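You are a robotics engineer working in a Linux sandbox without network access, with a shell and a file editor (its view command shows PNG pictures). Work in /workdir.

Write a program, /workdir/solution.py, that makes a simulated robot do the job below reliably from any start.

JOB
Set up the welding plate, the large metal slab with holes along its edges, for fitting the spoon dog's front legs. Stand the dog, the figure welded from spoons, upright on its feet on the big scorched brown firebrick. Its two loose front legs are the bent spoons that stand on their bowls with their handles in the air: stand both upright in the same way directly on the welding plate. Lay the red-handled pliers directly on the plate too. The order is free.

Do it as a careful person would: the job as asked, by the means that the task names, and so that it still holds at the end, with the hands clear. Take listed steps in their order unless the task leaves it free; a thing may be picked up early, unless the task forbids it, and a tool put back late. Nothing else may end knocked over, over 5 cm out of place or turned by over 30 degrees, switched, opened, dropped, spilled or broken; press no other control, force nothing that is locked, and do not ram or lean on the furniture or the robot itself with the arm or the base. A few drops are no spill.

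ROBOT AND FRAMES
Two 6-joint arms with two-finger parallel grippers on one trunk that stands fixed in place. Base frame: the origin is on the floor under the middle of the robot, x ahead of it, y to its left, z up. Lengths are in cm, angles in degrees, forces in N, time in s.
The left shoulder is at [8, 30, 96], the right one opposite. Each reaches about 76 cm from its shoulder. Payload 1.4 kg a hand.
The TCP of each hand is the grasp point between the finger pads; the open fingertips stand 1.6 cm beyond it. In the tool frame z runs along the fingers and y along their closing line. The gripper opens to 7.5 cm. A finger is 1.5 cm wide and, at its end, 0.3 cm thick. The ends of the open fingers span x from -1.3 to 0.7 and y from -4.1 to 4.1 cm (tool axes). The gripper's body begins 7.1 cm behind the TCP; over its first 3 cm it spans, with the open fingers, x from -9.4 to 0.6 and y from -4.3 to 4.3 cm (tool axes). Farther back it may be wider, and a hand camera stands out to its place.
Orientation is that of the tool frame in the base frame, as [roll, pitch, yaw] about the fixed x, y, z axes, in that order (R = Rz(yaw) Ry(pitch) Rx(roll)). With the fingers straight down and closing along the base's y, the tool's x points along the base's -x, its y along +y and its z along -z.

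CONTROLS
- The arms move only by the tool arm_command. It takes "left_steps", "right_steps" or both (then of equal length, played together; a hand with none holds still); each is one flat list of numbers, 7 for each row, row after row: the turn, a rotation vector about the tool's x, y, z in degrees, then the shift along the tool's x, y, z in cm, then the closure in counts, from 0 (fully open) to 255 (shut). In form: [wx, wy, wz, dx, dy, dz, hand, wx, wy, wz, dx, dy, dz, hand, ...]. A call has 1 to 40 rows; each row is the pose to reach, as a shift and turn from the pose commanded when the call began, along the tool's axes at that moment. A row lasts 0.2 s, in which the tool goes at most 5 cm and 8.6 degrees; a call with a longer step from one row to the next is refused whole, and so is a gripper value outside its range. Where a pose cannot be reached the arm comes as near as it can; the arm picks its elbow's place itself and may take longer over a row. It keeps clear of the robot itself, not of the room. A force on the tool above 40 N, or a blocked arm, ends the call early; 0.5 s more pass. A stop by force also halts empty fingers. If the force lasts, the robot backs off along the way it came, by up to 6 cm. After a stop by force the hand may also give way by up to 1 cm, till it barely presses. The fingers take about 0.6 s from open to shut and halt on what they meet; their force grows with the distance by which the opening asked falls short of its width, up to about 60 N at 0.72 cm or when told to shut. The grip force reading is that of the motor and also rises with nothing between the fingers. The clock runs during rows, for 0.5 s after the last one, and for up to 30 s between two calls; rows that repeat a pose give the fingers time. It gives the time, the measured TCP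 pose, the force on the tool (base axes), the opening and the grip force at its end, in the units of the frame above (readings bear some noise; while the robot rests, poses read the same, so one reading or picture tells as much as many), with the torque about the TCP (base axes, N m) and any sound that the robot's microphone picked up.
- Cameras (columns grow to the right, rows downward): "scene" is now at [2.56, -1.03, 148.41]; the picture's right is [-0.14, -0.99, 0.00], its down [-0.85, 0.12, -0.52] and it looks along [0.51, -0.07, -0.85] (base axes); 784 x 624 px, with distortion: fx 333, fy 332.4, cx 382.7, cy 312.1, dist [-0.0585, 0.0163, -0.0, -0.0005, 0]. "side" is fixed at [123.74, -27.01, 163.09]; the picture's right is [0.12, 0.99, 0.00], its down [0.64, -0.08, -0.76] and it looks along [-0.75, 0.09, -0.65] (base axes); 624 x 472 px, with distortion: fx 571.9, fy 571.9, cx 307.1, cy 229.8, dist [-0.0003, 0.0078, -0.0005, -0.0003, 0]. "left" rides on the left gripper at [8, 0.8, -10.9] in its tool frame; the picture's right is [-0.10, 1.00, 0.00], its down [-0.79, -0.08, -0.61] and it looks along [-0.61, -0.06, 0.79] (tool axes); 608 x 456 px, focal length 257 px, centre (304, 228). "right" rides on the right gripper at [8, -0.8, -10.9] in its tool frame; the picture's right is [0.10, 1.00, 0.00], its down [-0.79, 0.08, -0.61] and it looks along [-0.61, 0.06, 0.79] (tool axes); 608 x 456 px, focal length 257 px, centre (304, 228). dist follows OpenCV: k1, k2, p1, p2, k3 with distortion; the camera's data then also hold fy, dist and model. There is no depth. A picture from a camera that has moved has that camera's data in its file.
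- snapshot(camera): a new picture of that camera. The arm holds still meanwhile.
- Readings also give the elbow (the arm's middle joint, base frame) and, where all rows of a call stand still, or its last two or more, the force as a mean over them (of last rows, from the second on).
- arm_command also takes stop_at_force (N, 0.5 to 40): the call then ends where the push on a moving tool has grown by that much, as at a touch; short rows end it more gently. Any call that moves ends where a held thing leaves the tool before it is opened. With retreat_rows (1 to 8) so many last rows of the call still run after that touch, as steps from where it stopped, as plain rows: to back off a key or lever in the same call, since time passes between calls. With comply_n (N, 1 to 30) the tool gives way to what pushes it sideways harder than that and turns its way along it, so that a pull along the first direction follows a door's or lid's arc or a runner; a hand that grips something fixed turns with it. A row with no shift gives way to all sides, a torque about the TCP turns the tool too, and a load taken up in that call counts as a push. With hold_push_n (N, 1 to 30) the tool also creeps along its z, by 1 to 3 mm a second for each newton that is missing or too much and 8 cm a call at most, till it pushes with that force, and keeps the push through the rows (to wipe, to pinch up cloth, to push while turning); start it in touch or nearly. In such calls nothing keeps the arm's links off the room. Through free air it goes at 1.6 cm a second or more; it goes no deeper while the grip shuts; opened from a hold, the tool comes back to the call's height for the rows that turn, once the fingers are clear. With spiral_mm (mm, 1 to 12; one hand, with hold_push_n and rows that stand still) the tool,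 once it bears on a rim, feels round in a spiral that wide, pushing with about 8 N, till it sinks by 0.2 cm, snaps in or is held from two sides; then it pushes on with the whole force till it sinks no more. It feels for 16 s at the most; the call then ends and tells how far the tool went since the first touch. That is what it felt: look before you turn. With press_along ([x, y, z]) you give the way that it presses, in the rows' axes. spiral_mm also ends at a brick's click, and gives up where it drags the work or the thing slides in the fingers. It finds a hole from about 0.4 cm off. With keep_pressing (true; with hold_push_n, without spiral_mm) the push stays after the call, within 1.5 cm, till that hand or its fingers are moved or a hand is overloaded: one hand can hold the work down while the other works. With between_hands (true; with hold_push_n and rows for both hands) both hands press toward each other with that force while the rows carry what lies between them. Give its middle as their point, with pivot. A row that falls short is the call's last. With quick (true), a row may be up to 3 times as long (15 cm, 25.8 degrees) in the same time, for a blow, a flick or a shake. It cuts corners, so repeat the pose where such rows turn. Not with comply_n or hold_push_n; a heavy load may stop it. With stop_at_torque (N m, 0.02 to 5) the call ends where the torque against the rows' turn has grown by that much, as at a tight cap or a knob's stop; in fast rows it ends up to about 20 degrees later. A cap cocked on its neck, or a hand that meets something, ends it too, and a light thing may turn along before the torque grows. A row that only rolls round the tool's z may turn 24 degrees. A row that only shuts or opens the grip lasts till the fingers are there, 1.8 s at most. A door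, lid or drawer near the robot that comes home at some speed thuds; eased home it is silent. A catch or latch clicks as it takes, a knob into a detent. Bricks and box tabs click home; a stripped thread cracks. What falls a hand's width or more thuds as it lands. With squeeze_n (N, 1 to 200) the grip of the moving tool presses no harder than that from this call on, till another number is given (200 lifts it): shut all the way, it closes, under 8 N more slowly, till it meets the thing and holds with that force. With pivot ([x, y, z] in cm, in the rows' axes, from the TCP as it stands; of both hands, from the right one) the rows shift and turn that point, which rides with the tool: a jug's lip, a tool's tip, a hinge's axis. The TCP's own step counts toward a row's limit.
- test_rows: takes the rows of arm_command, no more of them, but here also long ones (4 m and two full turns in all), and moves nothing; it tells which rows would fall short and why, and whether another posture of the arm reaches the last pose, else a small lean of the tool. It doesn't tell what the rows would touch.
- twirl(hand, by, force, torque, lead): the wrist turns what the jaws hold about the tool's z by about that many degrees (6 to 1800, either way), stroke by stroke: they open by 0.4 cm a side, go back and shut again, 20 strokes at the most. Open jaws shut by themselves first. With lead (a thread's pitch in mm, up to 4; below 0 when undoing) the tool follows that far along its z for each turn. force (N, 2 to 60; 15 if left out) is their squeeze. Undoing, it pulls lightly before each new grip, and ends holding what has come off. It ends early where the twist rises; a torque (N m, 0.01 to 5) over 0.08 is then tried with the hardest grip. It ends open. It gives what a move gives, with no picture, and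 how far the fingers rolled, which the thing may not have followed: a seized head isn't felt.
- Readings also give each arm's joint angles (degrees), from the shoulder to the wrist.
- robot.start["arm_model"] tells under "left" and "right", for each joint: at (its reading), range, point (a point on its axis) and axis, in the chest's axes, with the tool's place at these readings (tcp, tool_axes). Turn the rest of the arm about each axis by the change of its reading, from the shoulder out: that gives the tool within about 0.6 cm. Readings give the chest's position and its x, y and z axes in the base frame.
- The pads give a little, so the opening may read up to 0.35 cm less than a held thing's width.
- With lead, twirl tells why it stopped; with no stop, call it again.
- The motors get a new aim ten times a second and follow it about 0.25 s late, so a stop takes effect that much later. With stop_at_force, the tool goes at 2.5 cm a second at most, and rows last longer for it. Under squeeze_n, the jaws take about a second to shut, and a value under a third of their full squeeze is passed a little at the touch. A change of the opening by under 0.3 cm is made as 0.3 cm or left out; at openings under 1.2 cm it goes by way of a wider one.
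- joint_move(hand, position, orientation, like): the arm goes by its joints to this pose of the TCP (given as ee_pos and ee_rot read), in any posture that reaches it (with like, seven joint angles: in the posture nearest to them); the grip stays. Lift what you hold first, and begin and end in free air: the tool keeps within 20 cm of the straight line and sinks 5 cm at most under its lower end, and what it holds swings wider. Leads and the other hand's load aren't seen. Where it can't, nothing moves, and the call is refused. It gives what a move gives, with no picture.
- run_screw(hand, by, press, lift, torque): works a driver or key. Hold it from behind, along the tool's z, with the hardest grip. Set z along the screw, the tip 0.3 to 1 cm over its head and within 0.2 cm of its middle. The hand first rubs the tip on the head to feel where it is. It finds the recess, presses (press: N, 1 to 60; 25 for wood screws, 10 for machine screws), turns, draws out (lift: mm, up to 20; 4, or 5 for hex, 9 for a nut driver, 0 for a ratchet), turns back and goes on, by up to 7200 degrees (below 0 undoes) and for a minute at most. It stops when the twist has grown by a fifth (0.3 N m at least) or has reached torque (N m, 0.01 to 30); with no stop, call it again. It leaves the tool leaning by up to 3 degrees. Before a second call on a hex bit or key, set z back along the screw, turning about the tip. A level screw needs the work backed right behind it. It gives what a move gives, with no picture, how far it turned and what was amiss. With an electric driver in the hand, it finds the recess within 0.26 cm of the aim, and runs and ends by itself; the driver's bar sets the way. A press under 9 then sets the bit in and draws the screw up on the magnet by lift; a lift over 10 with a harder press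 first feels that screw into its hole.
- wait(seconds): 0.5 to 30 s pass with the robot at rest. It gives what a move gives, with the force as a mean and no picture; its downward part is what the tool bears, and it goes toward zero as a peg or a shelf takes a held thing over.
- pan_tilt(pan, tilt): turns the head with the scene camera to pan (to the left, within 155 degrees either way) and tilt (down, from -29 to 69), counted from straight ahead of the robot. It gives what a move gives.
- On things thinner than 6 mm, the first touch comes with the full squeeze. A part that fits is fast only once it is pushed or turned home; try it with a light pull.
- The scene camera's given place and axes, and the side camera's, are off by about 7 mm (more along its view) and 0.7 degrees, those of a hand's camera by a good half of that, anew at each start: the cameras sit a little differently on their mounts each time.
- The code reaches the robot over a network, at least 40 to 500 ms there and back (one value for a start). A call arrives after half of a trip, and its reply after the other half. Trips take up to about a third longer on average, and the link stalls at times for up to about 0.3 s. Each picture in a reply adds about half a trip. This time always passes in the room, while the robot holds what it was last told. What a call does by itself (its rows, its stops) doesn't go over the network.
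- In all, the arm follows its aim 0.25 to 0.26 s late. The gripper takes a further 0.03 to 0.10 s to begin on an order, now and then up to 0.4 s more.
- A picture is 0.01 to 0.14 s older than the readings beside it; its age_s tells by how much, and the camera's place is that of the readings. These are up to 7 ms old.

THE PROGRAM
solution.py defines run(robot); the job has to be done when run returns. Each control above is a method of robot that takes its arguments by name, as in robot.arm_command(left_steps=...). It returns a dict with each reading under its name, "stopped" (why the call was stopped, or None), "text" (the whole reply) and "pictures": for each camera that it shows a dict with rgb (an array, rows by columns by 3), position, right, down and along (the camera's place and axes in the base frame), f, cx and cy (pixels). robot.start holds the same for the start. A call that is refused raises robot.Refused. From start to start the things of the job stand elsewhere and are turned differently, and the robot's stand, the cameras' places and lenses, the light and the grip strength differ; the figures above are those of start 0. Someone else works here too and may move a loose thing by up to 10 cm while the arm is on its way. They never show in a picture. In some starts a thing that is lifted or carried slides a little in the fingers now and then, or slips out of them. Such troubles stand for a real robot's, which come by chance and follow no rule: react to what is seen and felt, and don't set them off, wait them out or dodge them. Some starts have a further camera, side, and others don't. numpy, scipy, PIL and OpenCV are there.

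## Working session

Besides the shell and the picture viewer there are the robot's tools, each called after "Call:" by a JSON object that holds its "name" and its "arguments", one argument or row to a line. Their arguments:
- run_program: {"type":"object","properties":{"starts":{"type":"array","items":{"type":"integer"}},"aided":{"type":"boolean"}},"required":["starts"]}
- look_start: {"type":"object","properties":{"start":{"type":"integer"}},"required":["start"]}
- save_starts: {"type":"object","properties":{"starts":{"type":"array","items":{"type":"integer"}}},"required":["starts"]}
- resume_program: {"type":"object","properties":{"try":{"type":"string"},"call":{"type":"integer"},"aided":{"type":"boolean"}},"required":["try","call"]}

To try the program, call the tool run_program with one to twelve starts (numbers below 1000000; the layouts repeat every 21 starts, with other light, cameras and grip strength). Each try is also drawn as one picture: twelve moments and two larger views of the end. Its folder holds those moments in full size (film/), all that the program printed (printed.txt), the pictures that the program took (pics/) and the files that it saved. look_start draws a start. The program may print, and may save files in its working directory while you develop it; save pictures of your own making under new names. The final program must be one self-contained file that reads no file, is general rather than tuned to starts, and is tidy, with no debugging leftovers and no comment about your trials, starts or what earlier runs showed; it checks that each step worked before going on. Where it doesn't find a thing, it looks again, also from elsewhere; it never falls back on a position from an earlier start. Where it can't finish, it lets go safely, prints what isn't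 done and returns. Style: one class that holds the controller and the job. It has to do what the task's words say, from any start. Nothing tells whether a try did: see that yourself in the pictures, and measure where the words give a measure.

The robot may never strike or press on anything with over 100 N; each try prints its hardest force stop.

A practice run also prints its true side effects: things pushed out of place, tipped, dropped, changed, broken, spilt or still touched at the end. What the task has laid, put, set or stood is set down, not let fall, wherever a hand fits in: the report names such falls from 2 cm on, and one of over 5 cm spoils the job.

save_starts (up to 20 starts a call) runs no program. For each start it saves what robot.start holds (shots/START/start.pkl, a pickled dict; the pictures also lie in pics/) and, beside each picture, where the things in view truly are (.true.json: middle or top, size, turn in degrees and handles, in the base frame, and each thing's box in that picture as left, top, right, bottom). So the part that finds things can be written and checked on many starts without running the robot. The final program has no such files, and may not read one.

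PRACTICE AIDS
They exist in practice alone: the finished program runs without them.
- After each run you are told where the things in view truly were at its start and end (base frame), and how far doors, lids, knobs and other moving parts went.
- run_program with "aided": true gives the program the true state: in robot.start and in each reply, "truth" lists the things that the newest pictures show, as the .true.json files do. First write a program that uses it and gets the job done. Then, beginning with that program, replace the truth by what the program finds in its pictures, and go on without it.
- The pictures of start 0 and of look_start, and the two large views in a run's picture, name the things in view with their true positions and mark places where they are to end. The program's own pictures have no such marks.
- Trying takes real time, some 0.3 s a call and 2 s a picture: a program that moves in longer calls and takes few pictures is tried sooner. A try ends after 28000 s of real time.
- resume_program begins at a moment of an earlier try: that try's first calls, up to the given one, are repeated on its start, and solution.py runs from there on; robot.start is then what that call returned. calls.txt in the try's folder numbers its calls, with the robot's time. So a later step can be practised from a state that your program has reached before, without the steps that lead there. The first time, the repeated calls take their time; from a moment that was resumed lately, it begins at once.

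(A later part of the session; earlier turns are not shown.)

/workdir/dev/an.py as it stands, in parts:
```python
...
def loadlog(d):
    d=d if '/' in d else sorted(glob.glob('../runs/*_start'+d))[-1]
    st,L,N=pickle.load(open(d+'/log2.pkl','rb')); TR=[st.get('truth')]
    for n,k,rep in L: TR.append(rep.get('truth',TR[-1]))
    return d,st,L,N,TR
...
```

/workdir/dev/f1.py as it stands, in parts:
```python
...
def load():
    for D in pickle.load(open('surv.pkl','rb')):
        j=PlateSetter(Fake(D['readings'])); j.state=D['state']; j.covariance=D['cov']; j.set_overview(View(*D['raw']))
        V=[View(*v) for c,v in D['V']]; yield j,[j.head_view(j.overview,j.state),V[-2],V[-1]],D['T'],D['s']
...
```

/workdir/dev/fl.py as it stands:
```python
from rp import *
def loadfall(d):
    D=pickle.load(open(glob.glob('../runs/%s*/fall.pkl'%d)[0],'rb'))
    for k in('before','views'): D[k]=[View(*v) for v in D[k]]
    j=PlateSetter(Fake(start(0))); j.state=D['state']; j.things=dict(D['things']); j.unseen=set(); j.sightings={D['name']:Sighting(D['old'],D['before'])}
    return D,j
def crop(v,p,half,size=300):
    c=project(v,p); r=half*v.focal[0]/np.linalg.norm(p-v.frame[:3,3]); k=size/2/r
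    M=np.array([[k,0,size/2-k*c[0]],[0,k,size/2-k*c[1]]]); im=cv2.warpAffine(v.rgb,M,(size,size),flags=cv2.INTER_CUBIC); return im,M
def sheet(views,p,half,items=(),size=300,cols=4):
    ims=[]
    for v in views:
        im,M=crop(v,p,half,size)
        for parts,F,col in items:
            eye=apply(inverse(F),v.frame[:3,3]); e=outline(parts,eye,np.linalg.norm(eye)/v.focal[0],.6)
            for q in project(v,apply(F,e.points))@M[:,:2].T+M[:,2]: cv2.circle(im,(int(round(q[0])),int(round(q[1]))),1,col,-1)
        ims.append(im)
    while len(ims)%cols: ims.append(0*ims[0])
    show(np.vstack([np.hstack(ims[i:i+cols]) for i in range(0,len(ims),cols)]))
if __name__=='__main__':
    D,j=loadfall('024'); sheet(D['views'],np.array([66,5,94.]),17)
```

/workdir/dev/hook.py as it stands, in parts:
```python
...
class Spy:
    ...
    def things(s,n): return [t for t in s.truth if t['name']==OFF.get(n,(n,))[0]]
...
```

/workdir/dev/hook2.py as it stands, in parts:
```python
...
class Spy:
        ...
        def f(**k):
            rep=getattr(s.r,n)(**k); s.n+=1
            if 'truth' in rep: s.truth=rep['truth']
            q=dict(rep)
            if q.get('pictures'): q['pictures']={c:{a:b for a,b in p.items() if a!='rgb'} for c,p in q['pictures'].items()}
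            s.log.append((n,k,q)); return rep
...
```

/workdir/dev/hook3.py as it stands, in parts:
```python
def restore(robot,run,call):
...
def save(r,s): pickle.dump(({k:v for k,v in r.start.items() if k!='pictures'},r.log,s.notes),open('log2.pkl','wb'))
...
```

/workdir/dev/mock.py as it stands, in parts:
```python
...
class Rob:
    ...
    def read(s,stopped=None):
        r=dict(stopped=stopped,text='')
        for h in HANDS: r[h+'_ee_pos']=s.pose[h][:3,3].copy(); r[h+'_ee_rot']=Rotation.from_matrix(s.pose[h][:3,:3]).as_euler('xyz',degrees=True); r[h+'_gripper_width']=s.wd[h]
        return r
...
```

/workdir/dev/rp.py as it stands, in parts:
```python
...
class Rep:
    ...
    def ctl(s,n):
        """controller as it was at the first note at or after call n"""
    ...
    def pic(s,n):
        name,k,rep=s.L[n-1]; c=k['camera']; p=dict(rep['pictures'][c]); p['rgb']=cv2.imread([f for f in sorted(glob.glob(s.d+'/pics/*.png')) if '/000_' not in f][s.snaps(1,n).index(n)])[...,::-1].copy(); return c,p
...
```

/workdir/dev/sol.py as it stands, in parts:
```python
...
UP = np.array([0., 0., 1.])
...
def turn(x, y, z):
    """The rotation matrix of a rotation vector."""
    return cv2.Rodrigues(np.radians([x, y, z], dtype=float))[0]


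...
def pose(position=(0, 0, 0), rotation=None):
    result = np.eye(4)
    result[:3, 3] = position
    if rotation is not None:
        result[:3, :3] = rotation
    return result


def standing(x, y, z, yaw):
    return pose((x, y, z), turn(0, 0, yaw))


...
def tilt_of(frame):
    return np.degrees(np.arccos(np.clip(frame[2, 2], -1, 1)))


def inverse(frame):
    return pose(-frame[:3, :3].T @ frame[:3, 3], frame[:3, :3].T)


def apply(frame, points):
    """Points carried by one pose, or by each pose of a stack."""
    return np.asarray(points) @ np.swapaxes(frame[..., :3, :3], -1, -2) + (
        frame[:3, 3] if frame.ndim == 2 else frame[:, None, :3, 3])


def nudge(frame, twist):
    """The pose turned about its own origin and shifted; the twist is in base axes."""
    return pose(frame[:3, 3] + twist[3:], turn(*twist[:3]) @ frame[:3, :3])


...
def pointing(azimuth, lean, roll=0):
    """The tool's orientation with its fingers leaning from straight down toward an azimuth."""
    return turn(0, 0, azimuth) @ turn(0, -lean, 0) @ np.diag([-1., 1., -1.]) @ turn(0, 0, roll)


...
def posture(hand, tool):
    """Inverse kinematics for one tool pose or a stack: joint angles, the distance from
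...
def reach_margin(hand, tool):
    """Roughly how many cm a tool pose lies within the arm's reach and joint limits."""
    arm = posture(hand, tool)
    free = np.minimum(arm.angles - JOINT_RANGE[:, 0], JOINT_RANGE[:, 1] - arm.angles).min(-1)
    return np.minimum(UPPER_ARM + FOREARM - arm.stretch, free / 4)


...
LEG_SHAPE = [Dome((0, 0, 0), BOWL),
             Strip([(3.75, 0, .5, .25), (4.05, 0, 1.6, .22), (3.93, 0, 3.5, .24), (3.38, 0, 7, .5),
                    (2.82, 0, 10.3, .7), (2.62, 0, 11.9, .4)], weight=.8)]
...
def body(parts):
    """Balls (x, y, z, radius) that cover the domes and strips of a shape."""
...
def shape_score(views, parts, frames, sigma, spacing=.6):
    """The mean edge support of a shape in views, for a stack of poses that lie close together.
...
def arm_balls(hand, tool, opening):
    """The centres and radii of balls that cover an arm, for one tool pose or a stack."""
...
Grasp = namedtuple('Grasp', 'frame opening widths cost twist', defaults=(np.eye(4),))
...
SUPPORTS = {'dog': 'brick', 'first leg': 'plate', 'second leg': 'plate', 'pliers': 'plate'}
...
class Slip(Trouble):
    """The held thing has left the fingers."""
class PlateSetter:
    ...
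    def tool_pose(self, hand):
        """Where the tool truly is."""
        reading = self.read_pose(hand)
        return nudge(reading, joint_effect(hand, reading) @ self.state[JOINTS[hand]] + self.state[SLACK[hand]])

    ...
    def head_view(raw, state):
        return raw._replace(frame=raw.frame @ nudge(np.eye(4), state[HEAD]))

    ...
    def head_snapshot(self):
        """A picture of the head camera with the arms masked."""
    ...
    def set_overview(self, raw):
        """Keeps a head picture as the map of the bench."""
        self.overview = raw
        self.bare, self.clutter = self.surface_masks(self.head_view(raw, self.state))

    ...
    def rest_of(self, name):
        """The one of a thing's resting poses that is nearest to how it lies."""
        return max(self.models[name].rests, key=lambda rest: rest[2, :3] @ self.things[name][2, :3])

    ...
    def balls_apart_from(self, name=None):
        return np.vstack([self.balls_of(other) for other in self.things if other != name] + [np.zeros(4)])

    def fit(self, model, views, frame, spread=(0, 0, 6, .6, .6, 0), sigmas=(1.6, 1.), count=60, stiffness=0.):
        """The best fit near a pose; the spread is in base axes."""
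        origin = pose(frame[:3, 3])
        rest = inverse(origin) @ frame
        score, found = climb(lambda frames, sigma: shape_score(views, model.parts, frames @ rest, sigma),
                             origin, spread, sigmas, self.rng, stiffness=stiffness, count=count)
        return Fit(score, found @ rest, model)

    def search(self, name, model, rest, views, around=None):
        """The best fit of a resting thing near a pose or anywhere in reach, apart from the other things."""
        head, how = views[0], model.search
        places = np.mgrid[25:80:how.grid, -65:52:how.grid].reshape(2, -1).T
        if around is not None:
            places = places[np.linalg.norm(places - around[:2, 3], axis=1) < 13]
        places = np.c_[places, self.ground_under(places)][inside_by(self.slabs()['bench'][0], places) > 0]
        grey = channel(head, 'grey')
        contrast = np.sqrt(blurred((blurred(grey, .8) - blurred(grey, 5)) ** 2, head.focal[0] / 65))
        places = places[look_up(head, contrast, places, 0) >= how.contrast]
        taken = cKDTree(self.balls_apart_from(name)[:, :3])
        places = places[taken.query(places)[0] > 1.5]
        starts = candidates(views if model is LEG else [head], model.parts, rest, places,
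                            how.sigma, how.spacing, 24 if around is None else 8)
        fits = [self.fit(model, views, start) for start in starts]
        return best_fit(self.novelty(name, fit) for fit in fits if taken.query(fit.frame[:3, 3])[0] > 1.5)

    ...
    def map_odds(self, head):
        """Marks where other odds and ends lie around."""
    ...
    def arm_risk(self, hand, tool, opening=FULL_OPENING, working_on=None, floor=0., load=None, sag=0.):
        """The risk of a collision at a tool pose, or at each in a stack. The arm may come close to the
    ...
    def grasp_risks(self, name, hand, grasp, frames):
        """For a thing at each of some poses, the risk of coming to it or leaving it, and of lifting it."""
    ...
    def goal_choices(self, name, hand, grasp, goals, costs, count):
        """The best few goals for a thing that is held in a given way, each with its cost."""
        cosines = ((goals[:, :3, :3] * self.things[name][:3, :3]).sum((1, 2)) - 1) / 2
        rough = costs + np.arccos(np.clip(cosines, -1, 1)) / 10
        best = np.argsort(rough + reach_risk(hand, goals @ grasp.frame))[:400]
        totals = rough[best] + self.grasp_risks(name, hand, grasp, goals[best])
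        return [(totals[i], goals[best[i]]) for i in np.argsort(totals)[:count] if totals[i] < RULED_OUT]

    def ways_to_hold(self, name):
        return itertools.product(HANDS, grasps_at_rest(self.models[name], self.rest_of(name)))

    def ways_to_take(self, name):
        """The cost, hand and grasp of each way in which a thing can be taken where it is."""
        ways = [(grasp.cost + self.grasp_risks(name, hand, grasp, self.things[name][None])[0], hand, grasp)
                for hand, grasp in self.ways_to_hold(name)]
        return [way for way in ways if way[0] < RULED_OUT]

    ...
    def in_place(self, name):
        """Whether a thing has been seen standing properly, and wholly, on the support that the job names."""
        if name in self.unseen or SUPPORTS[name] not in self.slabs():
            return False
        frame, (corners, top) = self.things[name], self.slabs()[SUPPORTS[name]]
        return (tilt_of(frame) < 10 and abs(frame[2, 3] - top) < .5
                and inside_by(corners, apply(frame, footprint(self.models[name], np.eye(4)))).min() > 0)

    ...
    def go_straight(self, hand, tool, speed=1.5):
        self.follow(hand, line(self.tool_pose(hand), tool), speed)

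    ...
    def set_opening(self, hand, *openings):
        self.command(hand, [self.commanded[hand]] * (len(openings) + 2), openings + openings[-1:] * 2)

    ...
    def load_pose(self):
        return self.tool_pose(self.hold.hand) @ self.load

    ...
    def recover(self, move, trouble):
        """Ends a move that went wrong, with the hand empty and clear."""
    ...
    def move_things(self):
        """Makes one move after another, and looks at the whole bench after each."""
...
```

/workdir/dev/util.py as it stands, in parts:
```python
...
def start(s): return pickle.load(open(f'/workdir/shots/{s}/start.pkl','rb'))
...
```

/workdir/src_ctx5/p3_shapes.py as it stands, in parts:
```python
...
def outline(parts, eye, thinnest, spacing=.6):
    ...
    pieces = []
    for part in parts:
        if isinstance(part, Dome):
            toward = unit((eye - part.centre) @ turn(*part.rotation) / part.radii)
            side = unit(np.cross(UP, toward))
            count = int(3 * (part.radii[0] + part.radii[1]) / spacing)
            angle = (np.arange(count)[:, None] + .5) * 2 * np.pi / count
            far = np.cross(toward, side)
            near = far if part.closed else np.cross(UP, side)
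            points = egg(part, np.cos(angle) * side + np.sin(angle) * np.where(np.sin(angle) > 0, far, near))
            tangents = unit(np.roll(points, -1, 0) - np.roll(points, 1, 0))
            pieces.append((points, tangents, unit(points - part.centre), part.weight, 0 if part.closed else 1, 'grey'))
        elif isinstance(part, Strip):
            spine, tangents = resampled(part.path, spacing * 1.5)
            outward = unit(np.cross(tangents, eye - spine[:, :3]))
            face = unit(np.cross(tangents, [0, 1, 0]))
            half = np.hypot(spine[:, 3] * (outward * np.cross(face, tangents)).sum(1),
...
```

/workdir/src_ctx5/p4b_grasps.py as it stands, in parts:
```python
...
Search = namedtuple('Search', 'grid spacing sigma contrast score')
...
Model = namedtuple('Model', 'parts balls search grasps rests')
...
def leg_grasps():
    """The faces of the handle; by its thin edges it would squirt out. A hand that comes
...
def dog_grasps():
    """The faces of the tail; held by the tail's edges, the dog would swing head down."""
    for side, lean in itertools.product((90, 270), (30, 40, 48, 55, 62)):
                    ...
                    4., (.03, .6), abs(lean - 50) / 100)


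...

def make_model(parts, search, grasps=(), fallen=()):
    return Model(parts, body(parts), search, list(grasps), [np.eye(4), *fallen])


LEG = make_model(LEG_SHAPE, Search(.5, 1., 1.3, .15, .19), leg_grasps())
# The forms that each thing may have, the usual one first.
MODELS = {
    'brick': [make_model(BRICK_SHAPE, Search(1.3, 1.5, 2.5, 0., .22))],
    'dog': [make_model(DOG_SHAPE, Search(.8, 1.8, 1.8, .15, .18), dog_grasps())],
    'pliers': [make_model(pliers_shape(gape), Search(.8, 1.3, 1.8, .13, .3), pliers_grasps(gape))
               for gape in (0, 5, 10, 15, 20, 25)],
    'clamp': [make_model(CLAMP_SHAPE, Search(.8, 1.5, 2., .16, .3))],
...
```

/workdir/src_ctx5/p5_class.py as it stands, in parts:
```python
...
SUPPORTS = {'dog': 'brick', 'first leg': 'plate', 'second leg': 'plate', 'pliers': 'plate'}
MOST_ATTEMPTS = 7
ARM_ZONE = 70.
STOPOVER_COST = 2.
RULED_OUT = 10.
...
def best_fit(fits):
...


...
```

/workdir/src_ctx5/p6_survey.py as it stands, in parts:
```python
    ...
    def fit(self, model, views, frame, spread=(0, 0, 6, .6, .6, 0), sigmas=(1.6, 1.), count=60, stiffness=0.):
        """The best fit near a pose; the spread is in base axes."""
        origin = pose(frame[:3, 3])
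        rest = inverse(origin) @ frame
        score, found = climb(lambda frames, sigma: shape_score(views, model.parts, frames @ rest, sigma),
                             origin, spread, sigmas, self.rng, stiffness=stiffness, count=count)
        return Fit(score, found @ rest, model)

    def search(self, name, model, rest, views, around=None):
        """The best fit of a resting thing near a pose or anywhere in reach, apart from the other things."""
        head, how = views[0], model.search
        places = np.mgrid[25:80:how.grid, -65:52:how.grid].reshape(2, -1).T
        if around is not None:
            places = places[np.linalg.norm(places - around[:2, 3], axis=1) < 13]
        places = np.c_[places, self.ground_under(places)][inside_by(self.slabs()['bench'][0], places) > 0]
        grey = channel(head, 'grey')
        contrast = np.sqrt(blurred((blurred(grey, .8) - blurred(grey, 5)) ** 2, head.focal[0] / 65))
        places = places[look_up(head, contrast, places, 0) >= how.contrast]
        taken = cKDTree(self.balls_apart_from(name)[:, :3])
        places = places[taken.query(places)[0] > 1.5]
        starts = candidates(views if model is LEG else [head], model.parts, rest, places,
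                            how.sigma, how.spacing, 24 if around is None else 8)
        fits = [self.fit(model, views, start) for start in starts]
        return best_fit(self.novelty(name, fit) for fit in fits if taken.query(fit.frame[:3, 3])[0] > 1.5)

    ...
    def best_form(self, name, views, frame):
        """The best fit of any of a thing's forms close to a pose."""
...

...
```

View /workdir/dev/v.png

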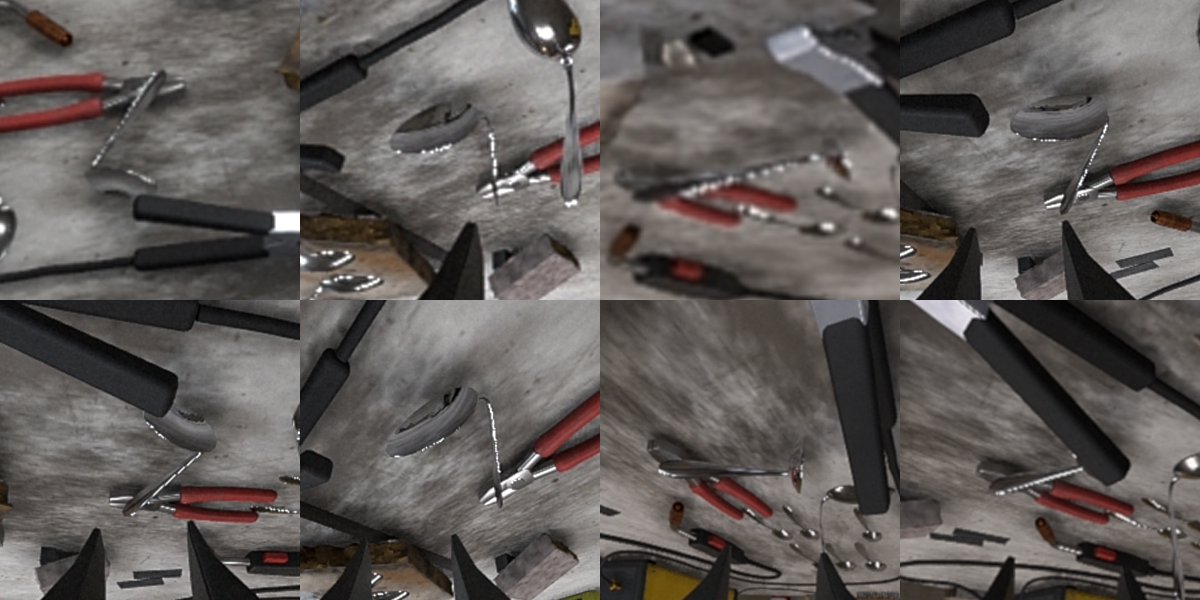

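```bash
cd /workdir; python3 - <<'E'
p='src/p4b_grasps.py'; s=open(p).read()
s=s.replace('''def make_model(parts, search, grasps=(), fallen=()):
    return Model(parts, body(parts), search, list(grasps), [np.eye(4), *fallen])


LEG = make_model(LEG_SHAPE, Search(.5, 1., 1.3, .15, .19), leg_grasps())
''','''def make_model(parts, search, grasps=(), toppled=()):
    """toppled lists the thing's own directions that may point upward after a fall."""
    balls = body(parts)
    rotations = [Rotation.align_vectors([UP], [up])[0].as_matrix() for up in toppled]
    rests = [pose((.15 - (balls[:, :3] @ rotation[2]).min()) * UP, rotation) for rotation in rotations]
    return Model(parts, balls, search, list(grasps), [np.eye(4), *rests])


LEG = make_model(LEG_SHAPE, Search(.5, 1., 1.3, .15, .19), leg_grasps(), [(-.05, 1, -.1), (-.05, -1, -.1)])
''')
s=s.replace("""Search(.8, 1.8, 1.8, .15, .18), dog_grasps())],""","""Search(.8, 1.8, 1.8, .15, .18), dog_grasps(),
                       [(.65, 0, .76), (.8, 0, .6), (-.11, .97, -.2), (-.11, -.97, -.2)])],""")
open(p,'w').write(s)
p='src/p6_survey.py'; s=open(p).read()
s=s.replace('''        """The best fit near a pose; the spread is in base axes."""
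''','''        """The best fit near a pose; the spread is in base axes. A toppled thing may lie on something."""
        if tilt_of(frame) > TOPPLED:
            spread = np.repeat(spread[2:4], 3)
''')
open(p,'w').write(s)
p='src/p5_class.py'; s=open(p).read()
s=s.replace("MOST_ATTEMPTS = 7\n","MOST_ATTEMPTS = 7\nTOPPLED = 10.\n")
open(p,'w').write(s)
E
grep -n "tilt_of" src/*.py; dev/mk.sh; cd dev; export OMP_NUM_THREADS=1 OPENBLAS_NUM_THREADS=1; cat > fl2.py <<'E'
from fl import *
import time
np.set_printoptions(precision=2,suppress=True,linewidth=200)
for d in sys.argv[1:]:
    D,j=loadfall(d); name=D['name']; m=MODELS[name][0]; print(d,name,[r[2] for r in m.rests])
    for nv in (3,len(D['views'])):
        V=D['views'][:nv]; out=[]
        for rest in m.rests:
            t=time.process_time(); f=j.search(name,m,rest,V,D['P']); out.append(f)
            print(nv,'%.2f'%f.score,f.frame[:3,3],f.frame[2,:3],'%.0fs'%(time.process_time()-t))
        b=j.best_form(name,V,best_fit(out).frame); print(' best %.2f'%b.score,b.frame[:3,3],b.frame[2,:3])
    D['fit']=b.frame; pickle.dump(b.frame,open('fit%s.pkl'%d,'wb'))
    if d==sys.argv[1]: sheet(D['views'],apply(b.frame,m.balls[:,:3]).mean(0),13,[(m.parts,b.frame,(0,255,0))])
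E
python3 fl2.py 026 024
```

```text
src/p1_geometry.py:53:def tilt_of(frame):
src/p6_survey.py:34:        if tilt_of(frame) > TOPPLED:
src/p7_plan.py:132:        return (tilt_of(frame) < 10 and abs(frame[2, 3] - top) < .5
src/p9_job.py:138:        if name == 'dog' and tilt_of(goal) < 10:
026 first leg [array([0., 0., 1., 0.]), array([-0.05,  0.99, -0.1 ,  1.93]), array([-0.05, -0.99, -0.1 ,  1.93])]
3 0.07 [61.41 21.1  84.81] [0. 0. 1.] 1s
3 0.21 [53.03 18.85 86.34] [-0.01  0.98 -0.21] 1s
3 0.16 [55.43 20.8  86.21] [ 0.17 -0.98 -0.09] 1s
 best 0.25 [52.96 18.75 86.39] [ 0.02  0.97 -0.25]
8 0.06 [44.06 10.89 84.81] [0. 0. 1.] 3s
8 0.24 [53.56 18.2  86.5 ] [-0.07  1.    0.  ] 3s
8 0.15 [56.58 20.43 86.78] [-0.02 -0.99 -0.16] 3s
 best 0.26 [53.41 18.21 86.64] [-0.09  1.   -0.  ]
024 dog [array([0., 0., 1., 0.]), array([0.65, 0.  , 0.76, 3.14]), array([0.8 , 0.  , 0.6 , 7.51]), array([-0.11,  0.97, -0.2 ,  4.96]), array([-0.11, -0.97, -0.2 ,  4.96])]
3 0.05 [52.96 -3.38 86.91] [0. 0. 1.] 1s
3 0.07 [53.63 -0.11 89.66] [ 0.6  -0.16  0.79] 1s
3 0.04 [71.35 -5.3  97.24] [ 0.74 -0.16  0.65] 1s
3 0.08 [52.14 -3.33 91.93] [-0.36  0.89 -0.27] 1s
3 0.08 [51.87 -3.61 91.07] [-0.11 -0.97 -0.2 ] 1s
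 best 0.08 [52.42 -3.1  91.99] [-0.44  0.86 -0.26]
8 0.03 [52.42 -1.69 86.91] [0. 0. 1.] 3s
8 0.01 [52.5   3.54 89.09] [ 0.63 -0.08  0.77] 2s
8 0.03 [49.97 -0.58 94.85] [0.45 0.15 0.88] 3s
8 0.09 [70.6  -0.71 96.08] [-0.21  0.97 -0.11] 3s
8 0.06 [52.78 -3.6  91.78] [ 0.05 -0.94 -0.34] 3s
 best 0.09 [70.87 -0.74 95.99] [-0.21  0.97 -0.11]
```

View /workdir/dev/v.png

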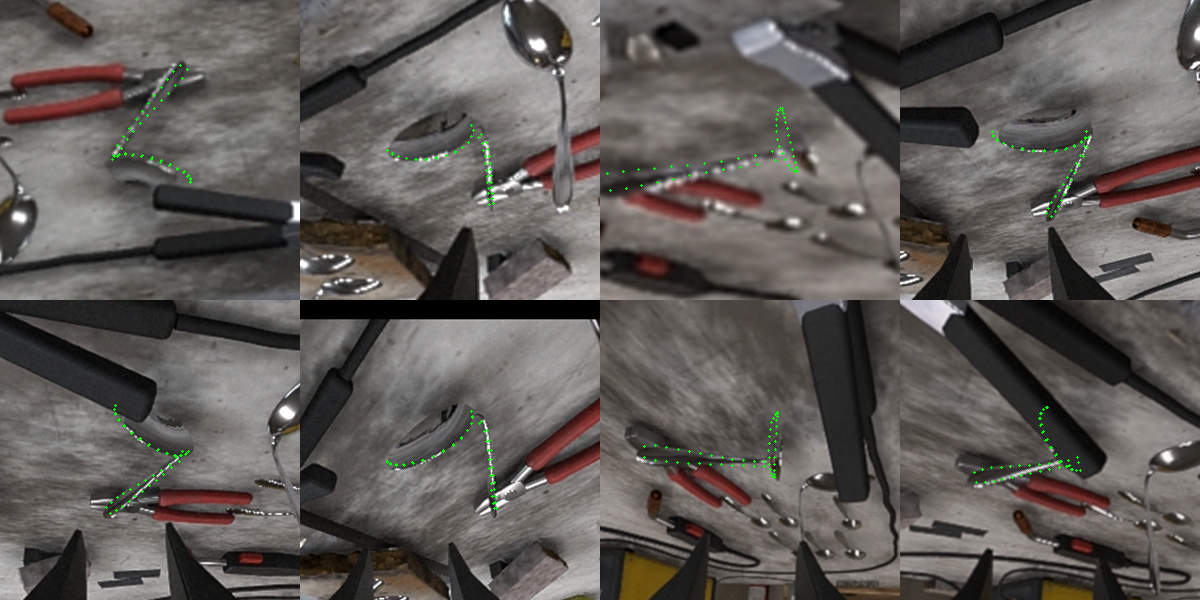

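```bash
cd /workdir; python3 - <<'E'
p='src/p4b_grasps.py'; s=open(p).read()
s=s.replace('''    balls = body(parts)
    rotations = [Rotation.align_vectors([UP], [up])[0].as_matrix() for up in toppled]
    rests = [pose((.15 - (balls[:, :3] @ rotation[2]).min()) * UP, rotation) for rotation in rotations]
    return Model(parts, balls, search, list(grasps), [np.eye(4), *rests])
''','''    balls, rests = body(parts), [np.eye(4)]
    for up in toppled:
        lowest = balls[np.argmin(balls[:, :3] @ up), :3]
        rests.append(pose(.2 * UP, Rotation.align_vectors([UP], [up])[0].as_matrix()) @ pose(-lowest))
    return Model(parts, balls, search, list(grasps), rests)
''')
s=s.replace("[(.65, 0, .76), (.8, 0, .6),","[(.62, 0, .78), (.73, 0, .68), (.82, 0, .57),")
open(p,'w').write(s)
p='src/p6_survey.py'; s=open(p).read()
s=s.replace("around[:2, 3], axis=1) < 13]","around[:2, 3], axis=1) < 13 + np.linalg.norm(rest[:2, 3])]")
open(p,'w').write(s)
p='src/p3_shapes.py'; s=open(p).read()
s=s.replace("near = far if part.closed else np.cross(UP, side)","near = far if part.closed else np.cross(UP, side) * np.sign(toward[2])")
open(p,'w').write(s)
p='src/p7_plan.py'; s=open(p).read()
s=s.replace("tilt_of(frame) < 10","tilt_of(frame) < TOPPLED")
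open(p,'w').write(s)
p='src/p9_job.py'; s=open(p).read()
s=s.replace("tilt_of(goal) < 10","tilt_of(goal) < TOPPLED")
open(p,'w').write(s)
E
dev/mk.sh; cd dev; export OMP_NUM_THREADS=1 OPENBLAS_NUM_THREADS=1; python3 fl2.py 026 024 | grep -v "^0"; cp v.png v1.png; python3 - <<'E'
from fl import *
D,j=loadfall('024'); F=pickle.load(open('fit024.pkl','rb')); m=MODELS['dog'][0]
sheet(D['views'][:4],np.array([66,5,94.]),17,[(m.parts,F,(0,255,0))])
cv2.imwrite('v.png',np.vstack([cv2.imread('v1.png')[:300],cv2.imread('v.png')]))
E
```

```text
3 0.07 [61.41 21.1  84.81] [0. 0. 1.] 1s
3 0.20 [52.95 18.67 86.76] [-0.04  1.    0.01] 2s
3 0.14 [55.21 21.78 86.72] [ 0.09 -0.98 -0.15] 2s
 best 0.21 [52.91 18.71 87.02] [-0.13  0.99  0.01]
8 0.06 [44.09 10.76 84.81] [0. 0. 1.] 3s
8 0.15 [66.98 15.81 86.73] [-0.09  0.99 -0.06] 4s
8 0.14 [55.17 21.55 86.93] [-0.03 -0.99 -0.15] 4s
 best 0.15 [66.96 15.75 86.63] [-0.06  1.   -0.06]
3 0.05 [52.96 -3.38 86.91] [0. 0. 1.] 1s
3 0.09 [34.43 26.05 86.8 ] [ 0.58 -0.04  0.82] 3s
3 0.10 [ 27.61 -12.66  89.93] [0.69 0.01 0.73] 3s
3 0.08 [25.57 29.58 92.97] [ 0.75 -0.08  0.66] 3s
3 0.08 [47.29 -3.71 91.47] [-0.09  0.97 -0.23] 1s
3 0.09 [51.7  -4.48 91.98] [-0.25 -0.85 -0.47] 1s
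 best 0.10 [ 27.64 -12.83  89.91] [ 0.68 -0.02  0.74]
8 0.03 [52.95 -1.58 86.91] [0. 0. 1.] 3s
8 0.05 [34.63 31.12 87.41] [0.61 0.04 0.79] 4s
8 0.07 [27.49 16.65 91.36] [ 0.73 -0.09  0.68] 4s
8 0.05 [59.31  1.08 93.46] [0.8  0.04 0.6 ] 4s
8 0.04 [53.15 -2.79 91.89] [-0.1   0.97 -0.21] 3s
8 0.04 [51.59 -4.12 91.85] [-0.19 -0.98 -0.09] 3s
 best 0.08 [27.45 16.58 91.39] [ 0.73 -0.08  0.68]
```

View /workdir/dev/v.png

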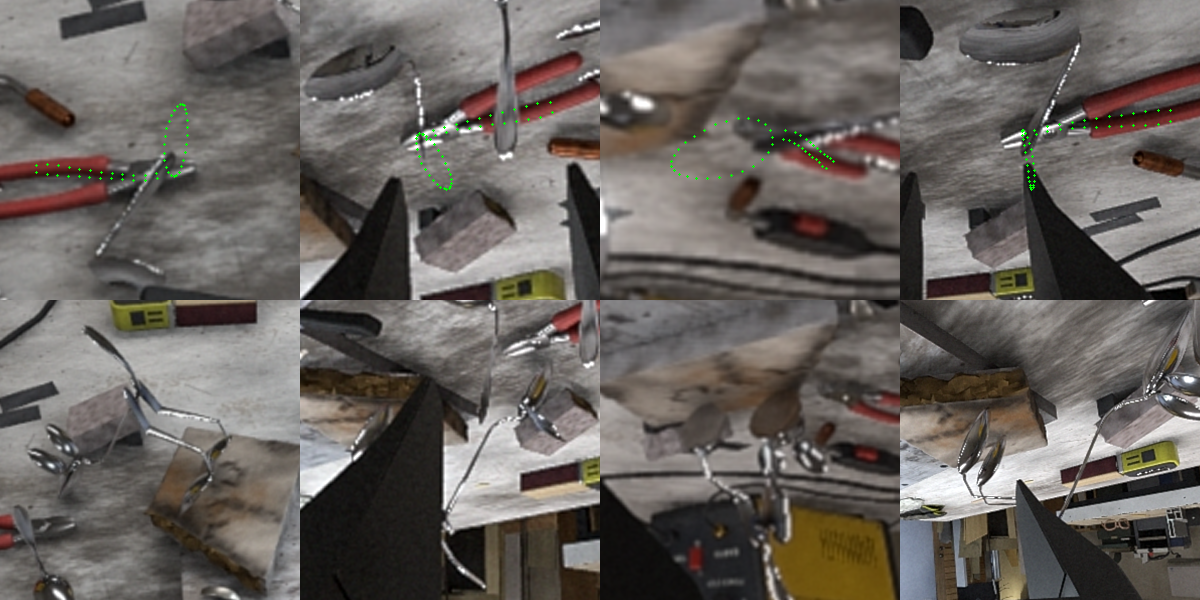

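```bash
cd /workdir/dev; export OMP_NUM_THREADS=1 OPENBLAS_NUM_THREADS=1; python3 - <<'E'
from fl import *
np.set_printoptions(precision=2,suppress=True,linewidth=200)
D,j=loadfall('024'); m=MODELS['dog'][0]
R=turn(0,0,-109)@turn(0,-55,0); F=pose(np.array([66.8,9.4,93.8])-R@[-5,0,9.2],R); print(F[:3,3],F[2,:3],D['P'][:3,3])
for nv in (1,3,8):
    f=j.fit(m,D['views'][:nv],F,(0,0,5,1,1,0),(2.5,1.6,1.),120); print(nv,f.score,f.frame[:3,3],f.frame[2,:3],[round(float(shape_score([v],m.parts,f.frame[None],1.)[0]),2) for v in D['views']])
for r in m.rests: print((f.frame@inverse(r))[:3,3])
sheet(D['views'][:4],np.array([66,5,94.]),17,[(m.parts,f.frame,(0,255,0))]); cv2.imwrite('v1.png',cv2.imread('v.png'))
D,j=loadfall('026'); m=LEG
F=pose([53.0,18.6,86.8],turn(0,0,0)); 
best=[]
for yaw in range(0,360,15):
    G=standing(53.2,18.4,84.8,yaw)@pose([0,0,2],m.rests[1][:3,:3]); best.append(j.fit(m,D['views'],G))
f=j.best_form('first leg',D['views'],best_fit(best).frame); print(f.score,f.frame[:3,3],f.frame[2,:3],[round(float(shape_score([v],m.parts,f.frame[None],1.)[0]),2) for v in D['views']], (f.frame@inverse(m.rests[1]))[:3,3], m.rests[1])
sheet(D['views'][:4],np.array([57,17,86.]),13,[(m.parts,f.frame,(0,255,0))])
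cv2.imwrite('v.png',np.vstack([cv2.imread('v1.png')[:300],cv2.imread('v.png')]))
E
```

```text
[63.41 -0.44 92.62] [0.82 0.   0.57] [61.56 -3.64 89.91]
1 0.10803868617317099 [64.91 -1.77 94.46] [0.84 0.02 0.54] [0.11, 0.03, -0.03, -0.04, -0.02, -0.01, -0.0, -0.02]
3 0.12891930960064052 [62.59 -0.57 92.65] [ 0.78 -0.08  0.62] [0.15, 0.07, 0.1, 0.14, 0.08, 0.03, -0.05, -0.0]
8 0.16040512685269745 [62.89 -1.61 92.85] [ 0.81 -0.05  0.58] [-0.01, 0.14, 0.02, 0.21, 0.2, 0.2, 0.18, 0.13]
[62.89 -1.61 92.85]
[70.29 15.87 84.81]
[70.3  15.89 84.8 ]
[70.31 15.92 84.8 ]
[58.21  0.4  93.31]
[67.53 -3.78 92.78]
0.2107327876506418 [53.15 18.5  86.9 ] [-0.18  0.98 -0.01] [0.16, 0.26, 0.02, 0.25, 0.18, 0.25, 0.15, 0.17] [53.49 19.29 84.78] [[ 1.    0.05  0.05 -1.12]
 [ 0.05 -0.1  -0.99 -0.23]
 [-0.05  0.99 -0.1   1.98]
 [ 0.    0.    0.    1.  ]]
```

View /workdir/dev/v.png

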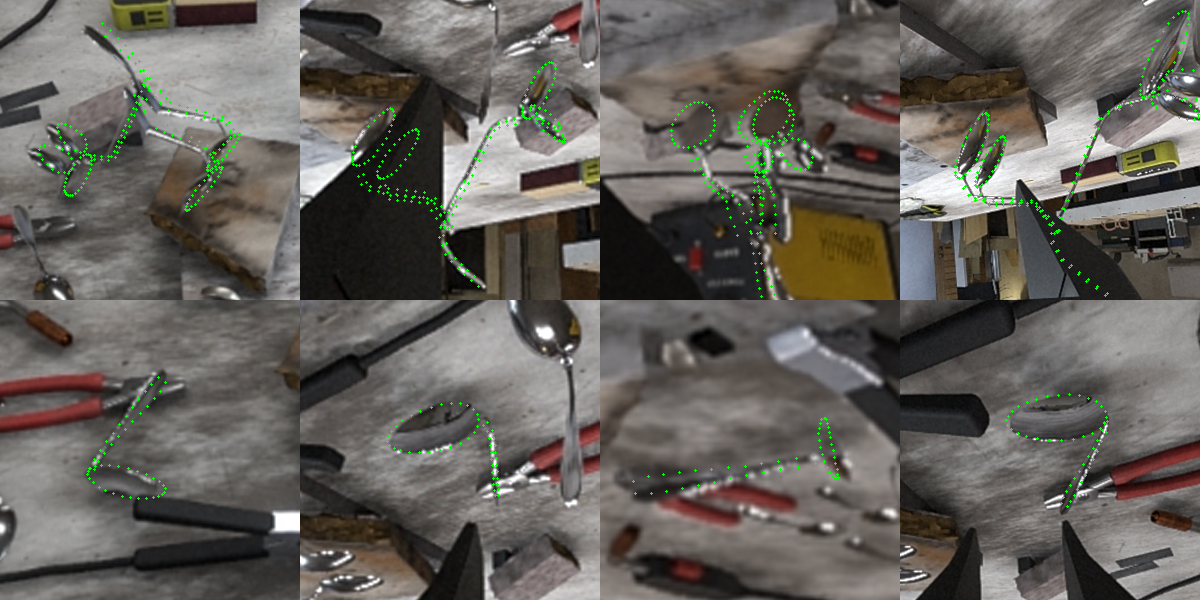

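```bash
cd /workdir; python3 - <<'E'
p='src/p4b_grasps.py'; s=open(p).read()
s=s.replace("""dog_grasps(),
                       [(.62, 0, .78), (.73, 0, .68), (.82, 0, .57), (-.11, .97, -.2), (-.11, -.97, -.2)])],""","dog_grasps())],")
s=s.replace('''    balls, rests = body(parts), [np.eye(4)]
    for up in toppled:
        lowest = balls[np.argmin(balls[:, :3] @ up), :3]
        rests.append(pose(.2 * UP, Rotation.align_vectors([UP], [up])[0].as_matrix()) @ pose(-lowest))
    return Model(parts, balls, search, list(grasps), rests)
''','''    return Model(parts, body(parts), search, list(grasps), [np.eye(4), *toppled])
''')
s=s.replace('''    """toppled lists the thing's own directions that may point upward after a fall."""\n''','')
s=s.replace("leg_grasps(), [(-.05, 1, -.1), (-.05, -1, -.1)])","leg_grasps(),\n                 [pose(2 * UP, turn(0, 3, 0) @ turn(96 * side, 0, 0)) for side in (1, -1)])")
open(p,'w').write(s)
p='src/p6_survey.py'; s=open(p).read()
s=s.replace(" < 13 + np.linalg.norm(rest[:2, 3])]"," < 13]")
s=s.replace("24 if around is None else 8)","24 if around is None or tilt_of(rest) > TOPPLED else 8)")
open(p,'w').write(s)
E
dev/mk.sh; cd dev; export OMP_NUM_THREADS=1 OPENBLAS_NUM_THREADS=1; python3 fl2.py 026
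cat > e7.py <<'E'
def which(robot,runs):
    for run_ in runs:
        L=pickle.load(open('/workdir/runs/%s/log2.pkl'%run_,'rb'))[1]
        for i,(n,k,rep) in enumerate(L,1):
            if n=='arm_command' and np.allclose(rep['left_ee_pos'],robot.start['left_ee_pos'],atol=.06) and np.allclose(rep['right_ee_pos'],robot.start['right_ee_pos'],atol=.06) and abs(rep['time_s']-robot.start['time_s'])<3: return run_,i
def run(robot):
    RUN,CALL=which(robot,['022_start207','022_start208','022_start209']); print(RUN,CALL)
    r,s,m=restore(robot,RUN,CALL); h=m.hand; name=m.name
    try:
        s.hold=m; t=s.tool_pose(h); ax=s.load_pose()[:3,0]
        t2=max((nudge(t,np.r_[a*ax,0,0,1.]) for a in(30,-30)),key=lambda t:reach_margin(h,t))
        s.go_straight(h,t2); s.set_opening(h,1.5,3.8); r.wait(seconds=1.5)
        s.recover(m,Slip('test')); 
        for other in SUPPORTS: s.attempts[other]=0 if other==name else 99
        s.attempts[name]=3
        s.move_things(); print('in place',s.in_place(name))
    except Exception: print(traceback.format_exc()[-600:])
    save(r,s)
E
cat sol.py hook2.py hook3.py e7.py > ../solution.py; python3 an.py 207 209
```

```text
026 first leg [array([0., 0., 1., 0.]), array([-0.05,  0.99, -0.1 ,  2.  ]), array([-0.05, -0.99, -0.1 ,  2.  ])]
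3 0.07 [61.41 21.1  84.81] [0. 0. 1.] 1s
3 0.19 [53.26 18.71 86.65] [-0.07  0.98  0.17] 2s
3 0.16 [56.72 20.4  87.21] [-0.06 -0.97 -0.22] 2s
 best 0.21 [52.99 18.53 87.15] [-0.15  0.98  0.13]
8 0.06 [44.08 10.85 84.81] [0. 0. 1.] 3s
8 0.16 [41.36 17.79 86.56] [-0.09  0.98 -0.16] 4s
8 0.17 [56.13 20.74 87.1 ] [ 0.05 -0.98 -0.19] 4s
 best 0.20 [56.08 20.75 87.07] [ 0.04 -0.98 -0.19]
../runs/026_start207 23 cpu 3

../runs/022_start209 159 cpu 166
17 dogR 1.5 az-56 l48 w0.0 (48,-34)>(53,-14): near 0.31 -0.0,-0.2,0.0 y-1 t0/0; w0.17 -0.1,-0.2,0.0 y-2 t0/1; load 0.31 -0.2,-0.0,0.1 y-2 t1/1; g0.9(53,-14); load 0.28 0.1,-0.2,0.2 y-2 t1/2; dn5 -0.0; land 0.6,-0.5,0.1 y-5 t1/2; rel -0.4,-0.5,0.2 y-4 t0/0;
54 firR 2.8 az1 l55 w0.0 (42,17)>(43,-45): near 0.42 0.1,-0.0,0.0 y-2 t0/0; w0.12 0.0,-0.1,0.0 y-1 t0/0; load 0.35 0.1,0.0,0.1 y-1 t2/1; g2.4(55,-42); load 0.43 0.2,0.1,-0.0 y-2 t1/2; dn6 -0.1; land 0.3,-0.1,-0.1 y-1 t1/0; rel 0.1,0.1,-0.0 y-1 t0/0;
87 secR 1.9 az-1 l45 w0.0 (46,6)>(38,-47): near 0.41 0.2,0.3,-0.0 y3 t0/0; w0.12 0.1,0.2,-0.0 y-0 t0/0; load 0.31 0.3,0.2,-0.1 y-1 t3/0; g1.1(40,-45); load 0.52 0.1,0.3,-0.0 y-0 t0/2; dn6 -0.1; land 0.0,0.4,-0.1 y0 t1/2; rel -0.2,0.4,0.0 y0 t0/0;
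120 pliL 2.6 az-60 l46 w0.8 (53,14)>(38,-29): near 0.49 0.1,0.0,-0.0 y0 t0/1; dn6 0.1; w1.35 -0.3,0.0,-0.0 y1 t0/1; load 0.29 0.3,-0.1,0.2 y-1 t0/1; g1.9(38,-29); load 0.35 0.6,0.2,0.1 y-4 t2/0; dn4 0.1; land 0.5,0.3,0.1 y-4 t2/4; rel 0.1,0.9,0.0 y-5 t0/1;
```

Call:
{"name": "resume_program", "arguments": {
  "try": "022_start207",
  "call": 101,
  "aided": true
}}

```text
start 207: the program ran to its end; ended at 229 s after 9 calls; force stops 0; side effects: front leg tipped; front leg was dropped, not set down; bent spoon leg was let fall 5 cm into its place; picture: runs/028_start207/film.png
truly, at the start (base frame, cm): spoon dog middle [63.6, -22.2, 96.2], turned -152.0 degrees; scorched firebrick middle [61.9, -3.2, 88.5], turned -90.0 degrees; bent spoon leg middle [54.5, 17.4, 91.1], turned 21.0 degrees; welding plate middle [58.8, -25.3, 86.0], turned -90.0 degrees; bent spoon leg middle [50.7, 30.4, 91.1], turned -4.0 degrees; pliers middle [63.2, 23.9, 85.8], turned -90.0 degrees; teaspoon middle [51.5, 41.0, 85.4], turned -90.0 degrees; earth clamp middle [46.3, 9.6, 86.2], turned -90.0 degrees; earth clamp lever middle [46.3, 10.0, 89.8], turned to -1.0 degrees (shut 0.0, open 22.0); teaspoon middle [59.9, 38.5, 85.4], turned -93.0 degrees; teaspoon middle [64.7, 38.0, 85.4], turned -86.0 degrees; spoon handle middle [54.1, 52.5, 85.4], turned to 0.0 degrees (shut 0.0, open 90.0); top bench drawer middle [63.0, 30.2, 71.5], slid to 0.0 (shut 0.0, open 38.0); spoon handle middle [59.2, 51.5, 85.4], turned to 0.0 degrees (shut 0.0, open 90.0); steel shim middle [48.6, -1.0, 87.3], turned -98.0 degrees; spoon handle offcut middle [50.4, -0.5, 87.5], turned -112.0 degrees
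truly, at the end (base frame, cm): spoon dog middle [65.0, 2.5, 99.1], turned -109.0 degrees; scorched firebrick middle [61.9, -3.2, 88.5], turned -90.0 degrees; bent spoon leg middle [55.4, -27.0, 88.8], turned 15.0 degrees; welding plate middle [58.8, -25.3, 86.0], turned -90.0 degrees; bent spoon leg middle [50.7, 30.4, 91.1], turned -4.0 degrees; pliers middle [63.2, 23.9, 85.8], turned -90.0 degrees; teaspoon middle [51.5, 41.0, 85.4], turned -90.0 degrees; spoon handle middle [54.1, 52.5, 85.4], turned to 0.0 degrees (shut 0.0, open 90.0); teaspoon middle [59.9, 38.5, 85.4], turned -93.0 degrees; white firebrick middle [63.9, -51.1, 88.4], turned -90.0 degrees; earth clamp lever middle [46.3, 10.0, 89.8], turned to -1.0 degrees (shut 0.0, open 22.0); spoon handle middle [59.2, 51.5, 85.4], turned to 0.0 degrees (shut 0.0, open 90.0); teaspoon middle [64.7, 38.0, 85.4], turned -86.0 degrees; earth clamp middle [46.3, 9.6, 86.2], turned -90.0 degrees; tablespoon middle [54.0, 63.4, 85.5], turned -89.0 degrees; spoon handle middle [64.8, 51.5, 85.4], turned to 0.0 degrees (shut 0.0, open 90.0)
truly, parts that move: earth clamp lever turns from 0 (shut) to 22 (open) degrees: -1 at the start, -1 to -1 on the way, -1 at the end; spoon handle turns from 0 (shut) to 90 (open) degrees: 0 at the start, 0 to 0 on the way, 0 at the end; top bench drawer slides from 0 (shut) to 380 (open) mm: 0 at the start, 0 to 0 on the way, 0 at the end; spoon handle turns from 0 (shut) to 90 (open) degrees: 0 at the start, 0 to 0 on the way, 0 at the end; spoon handle turns from 0 (shut) to 90 (open) degrees: 0 at the start, 0 to 0 on the way, 0 at the end
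022_start207 101
in place False
```

```bash
cd /workdir/dev; export OMP_NUM_THREADS=1 OPENBLAS_NUM_THREADS=1; python3 - <<'E'
from rp import *
np.set_printoptions(precision=2,suppress=True,linewidth=200)
d,st,L,N,TR=loadlog('207'); print(d,[ (l[0],l[1].get('camera')) for l in L])
for x in N:
    a=x[2]
    if a[0]=='found': print(x[0],a[1],round(a[2],2),None if a[3] is None else (a[3][:3,3],a[3][2,:3]))
print([t for t in TR[-1] if 'leg' in t['name']])
E
```

```text
../runs/028_start207 [('arm_command', None), ('arm_command', None), ('wait', None), ('arm_command', None), ('arm_command', None), ('arm_command', None), ('snapshot', 'scene'), ('snapshot', 'left'), ('snapshot', 'right')]
9 brick 0.26 (array([63.32, -4.01, 86.91]), array([0., 0., 1.]))
9 dog 0.17 (array([63.16, -4.32, 89.91]), array([0., 0., 1.]))
9 pliers 0.47 (array([64.74, 22.42, 84.62]), array([0., 0., 1.]))
9 clamp 0.56 (array([46.81,  8.74, 84.62]), array([0., 0., 1.]))
9 first leg 0.24 (array([ 55.59, -34.29,  89.32]), array([-0.07, -0.98, -0.2 ]))
9 second leg 0.31 (array([51.28, 29.34, 84.65]), array([0., 0., 1.]))
[{'name': 'bent spoon leg', 'centre': [55.4, -27.0, 88.8], 'size': [7.7, 4.1, 12.1], 'yaw': 15.0, 'tilt': 94, 'foot_top_z': [85.2, 92.4]}, {'name': 'bent spoon leg', 'centre': [50.7, 30.4, 91.1], 'size': [7.7, 4.1, 12.1], 'yaw': -4.0, 'tilt': 0, 'foot_top_z': [85.0, 97.1]}]
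```

```bash
cd /workdir/dev; export OMP_NUM_THREADS=1 OPENBLAS_NUM_THREADS=1; cat > fl3.py <<'E'
from rp import *
np.set_printoptions(precision=2,suppress=True,linewidth=200)
R=Rep('../runs/028_start207'); j=R.ctl(9); j.state=R.N[-1][3].copy(); j.things=dict(R.N[-1][4]); j.unseen=set()
name='first leg'; F=[x for x in R.N if x[2][0]=='found' and x[2][1]==name][0][2][3]
c,p=R.pic(7); j.robot.next={'pictures':{c:p}}; j.set_overview(j.head_snapshot()); j.map_odds(j.head_view(j.overview,j.state))
print(j.things[name], j.rest_of(name)[2])
for hand,g in j.ways_to_hold(name):
    t=j.things[name]@g.frame
    if hand=='right': print(hand,t[:3,3],t[:3,2],'reach %.1f'%reach_margin(hand,t),posture(hand,t).angles.round(),'arm %.1f'%j.arm_risk(hand,t,g.opening,name,87),'tot %.1f'%j.grasp_risks(name,hand,g,j.things[name][None])[0])
E
python3 fl3.py
```

```text
[[  0.98  -0.09  -0.19  55.46]
 [  0.17  -0.19   0.97 -34.37]
 [ -0.12  -0.98  -0.17  89.3 ]
 [  0.     0.     0.     1.  ]] [-0.05 -0.99 -0.1   2.  ]
right [ 56.51 -24.52  87.43] [ 0.24 -0.87 -0.44] reach 0.1 [ 25.  78.  34.  88. -62. -77.] arm 70.0 tot 112.7
right [ 56.57 -24.17  87.58] [ 0.02 -0.91 -0.42] reach -7.6 [ 25.  89.  14. 118. -56. -77.] arm 70.7 tot 20.5
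right [ 56.4  -24.44  87.45] [ 0.44 -0.82 -0.37] reach 5.0 [ 26.  60.  72.  41. -68. -83.] arm 57.9 tot 72.6
right [ 56.49 -24.38  87.6 ] [ 0.19 -0.79 -0.58] reach 0.4 [ 25.  74.  34.  87. -53. -82.] arm 67.5 tot 92.5
right [ 56.64 -24.13  87.72] [-0.08 -0.84 -0.54] reach -7.3 [ 24.  86.  14. 117. -47. -81.] arm 70.0 tot 20.5
right [ 56.3  -24.32  87.63] [ 0.44 -0.73 -0.52] reach 7.4 [ 25.  55.  76.  40. -58. -86.] arm 51.7 tot 51.7
right [ 56.5  -24.36  87.73] [ 0.13 -0.69 -0.71] reach -0.1 [ 23.  73.  31.  88. -43. -85.] arm 32.2 tot 18.7
right [ 56.72 -24.18  87.83] [-0.18 -0.74 -0.65] reach -7.1 [ 22.  84.  14. 116. -38. -84.] arm 50.9 tot 20.5
right [ 56.27 -24.33  87.78] [ 0.43 -0.62 -0.66] reach 7.2 [ 24.  50.  79.  40. -48. -89.] arm 17.5 tot 17.5
```

```bash
cd /workdir/dev; export OMP_NUM_THREADS=1 OPENBLAS_NUM_THREADS=1; cat >> fl3.py <<'E'
print()
point = pose((2.97, 0, 9.4))
G=[Grasp(point @ pose(rotation=turn(0, -9.6, 0) @ pointing(side, lean)) @ pose((0, 0, .3)),3.0,(.03,.6),0) for side in (90,270) for lean in (55,65,75)]
j.models[name]=LEG._replace(grasps=G)
for hand,g in j.ways_to_hold(name):
    t=j.things[name]@g.frame
    if hand=='right':
        c,r=arm_balls(hand,t,g.opening); O=j.balls_apart_from(name); gap=(np.linalg.norm(c[:,None]-O[:,:3],axis=2)-O[:,3]).min(1)-r
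        print(t[:3,2],'reach %.1f'%reach_margin(hand,t),posture(hand,t).angles.round(),'tot %.1f'%j.grasp_risks(name,hand,g,j.things[name][None])[0],'gap',gap.argmin(),gap.min().round(1),'low',(c[:,2]-r)[8:].min().round(1),(c[:,2]-r)[8:].argmin()+8)
goals,costs=j.goals(name)
for g in G[:3]: print([round(c,1) for c,_ in j.goal_choices(name,'right',g,goals,costs,2)])
rng=np.random.default_rng(1); out=''
for i in range(24):
    x,y=rng.uniform(48,62),rng.uniform(-40,-22); yaw=i*15
    j.things[name]=standing(x,y,86.9,yaw)@LEG.rests[1+i%2]
    w=j.ways_to_take(name); out+=' %d:%s'%(np.degrees(np.arctan2(*j.things[name][1::-1,2])),'%.1f'%min(c for c,_,_ in w) if w else '-')
print(out)
E
python3 fl3.py | tail -9
```

```text
right [ 56.27 -24.33  87.78] [ 0.43 -0.62 -0.66] reach 7.2 [ 24.  50.  79.  40. -48. -89.] arm 17.5 tot 17.5

[ 0.13 -0.69 -0.71] reach -0.1 [ 23.  73.  31.  88. -43. -85.] tot 18.7 gap 33 -2.0 low 86.2 11
[ 0.07 -0.57 -0.82] reach -1.4 [ 21.  75.  21.  93. -34. -88.] tot 19.7 gap 33 -0.8 low 88.2 11
[ 0.01 -0.43 -0.9 ] reach -2.5 [ 18.  76.  14.  98. -24. -91.] tot 20.5 gap 33 -1.1 low 90.0 11
[np.float64(0.2), np.float64(0.2)]
[np.float64(0.2), np.float64(0.2)]
[np.float64(0.3), np.float64(0.3)]
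 -90:- 105:- -60:- 135:- -30:- 165:- 0:- -164:- 29:- -134:0.0 59:- -104:0.0 89:- -74:- 119:0.0 -44:- 149:- -14:- 179:- 15:- -150:- 45:- -120:0.2 75:-
```

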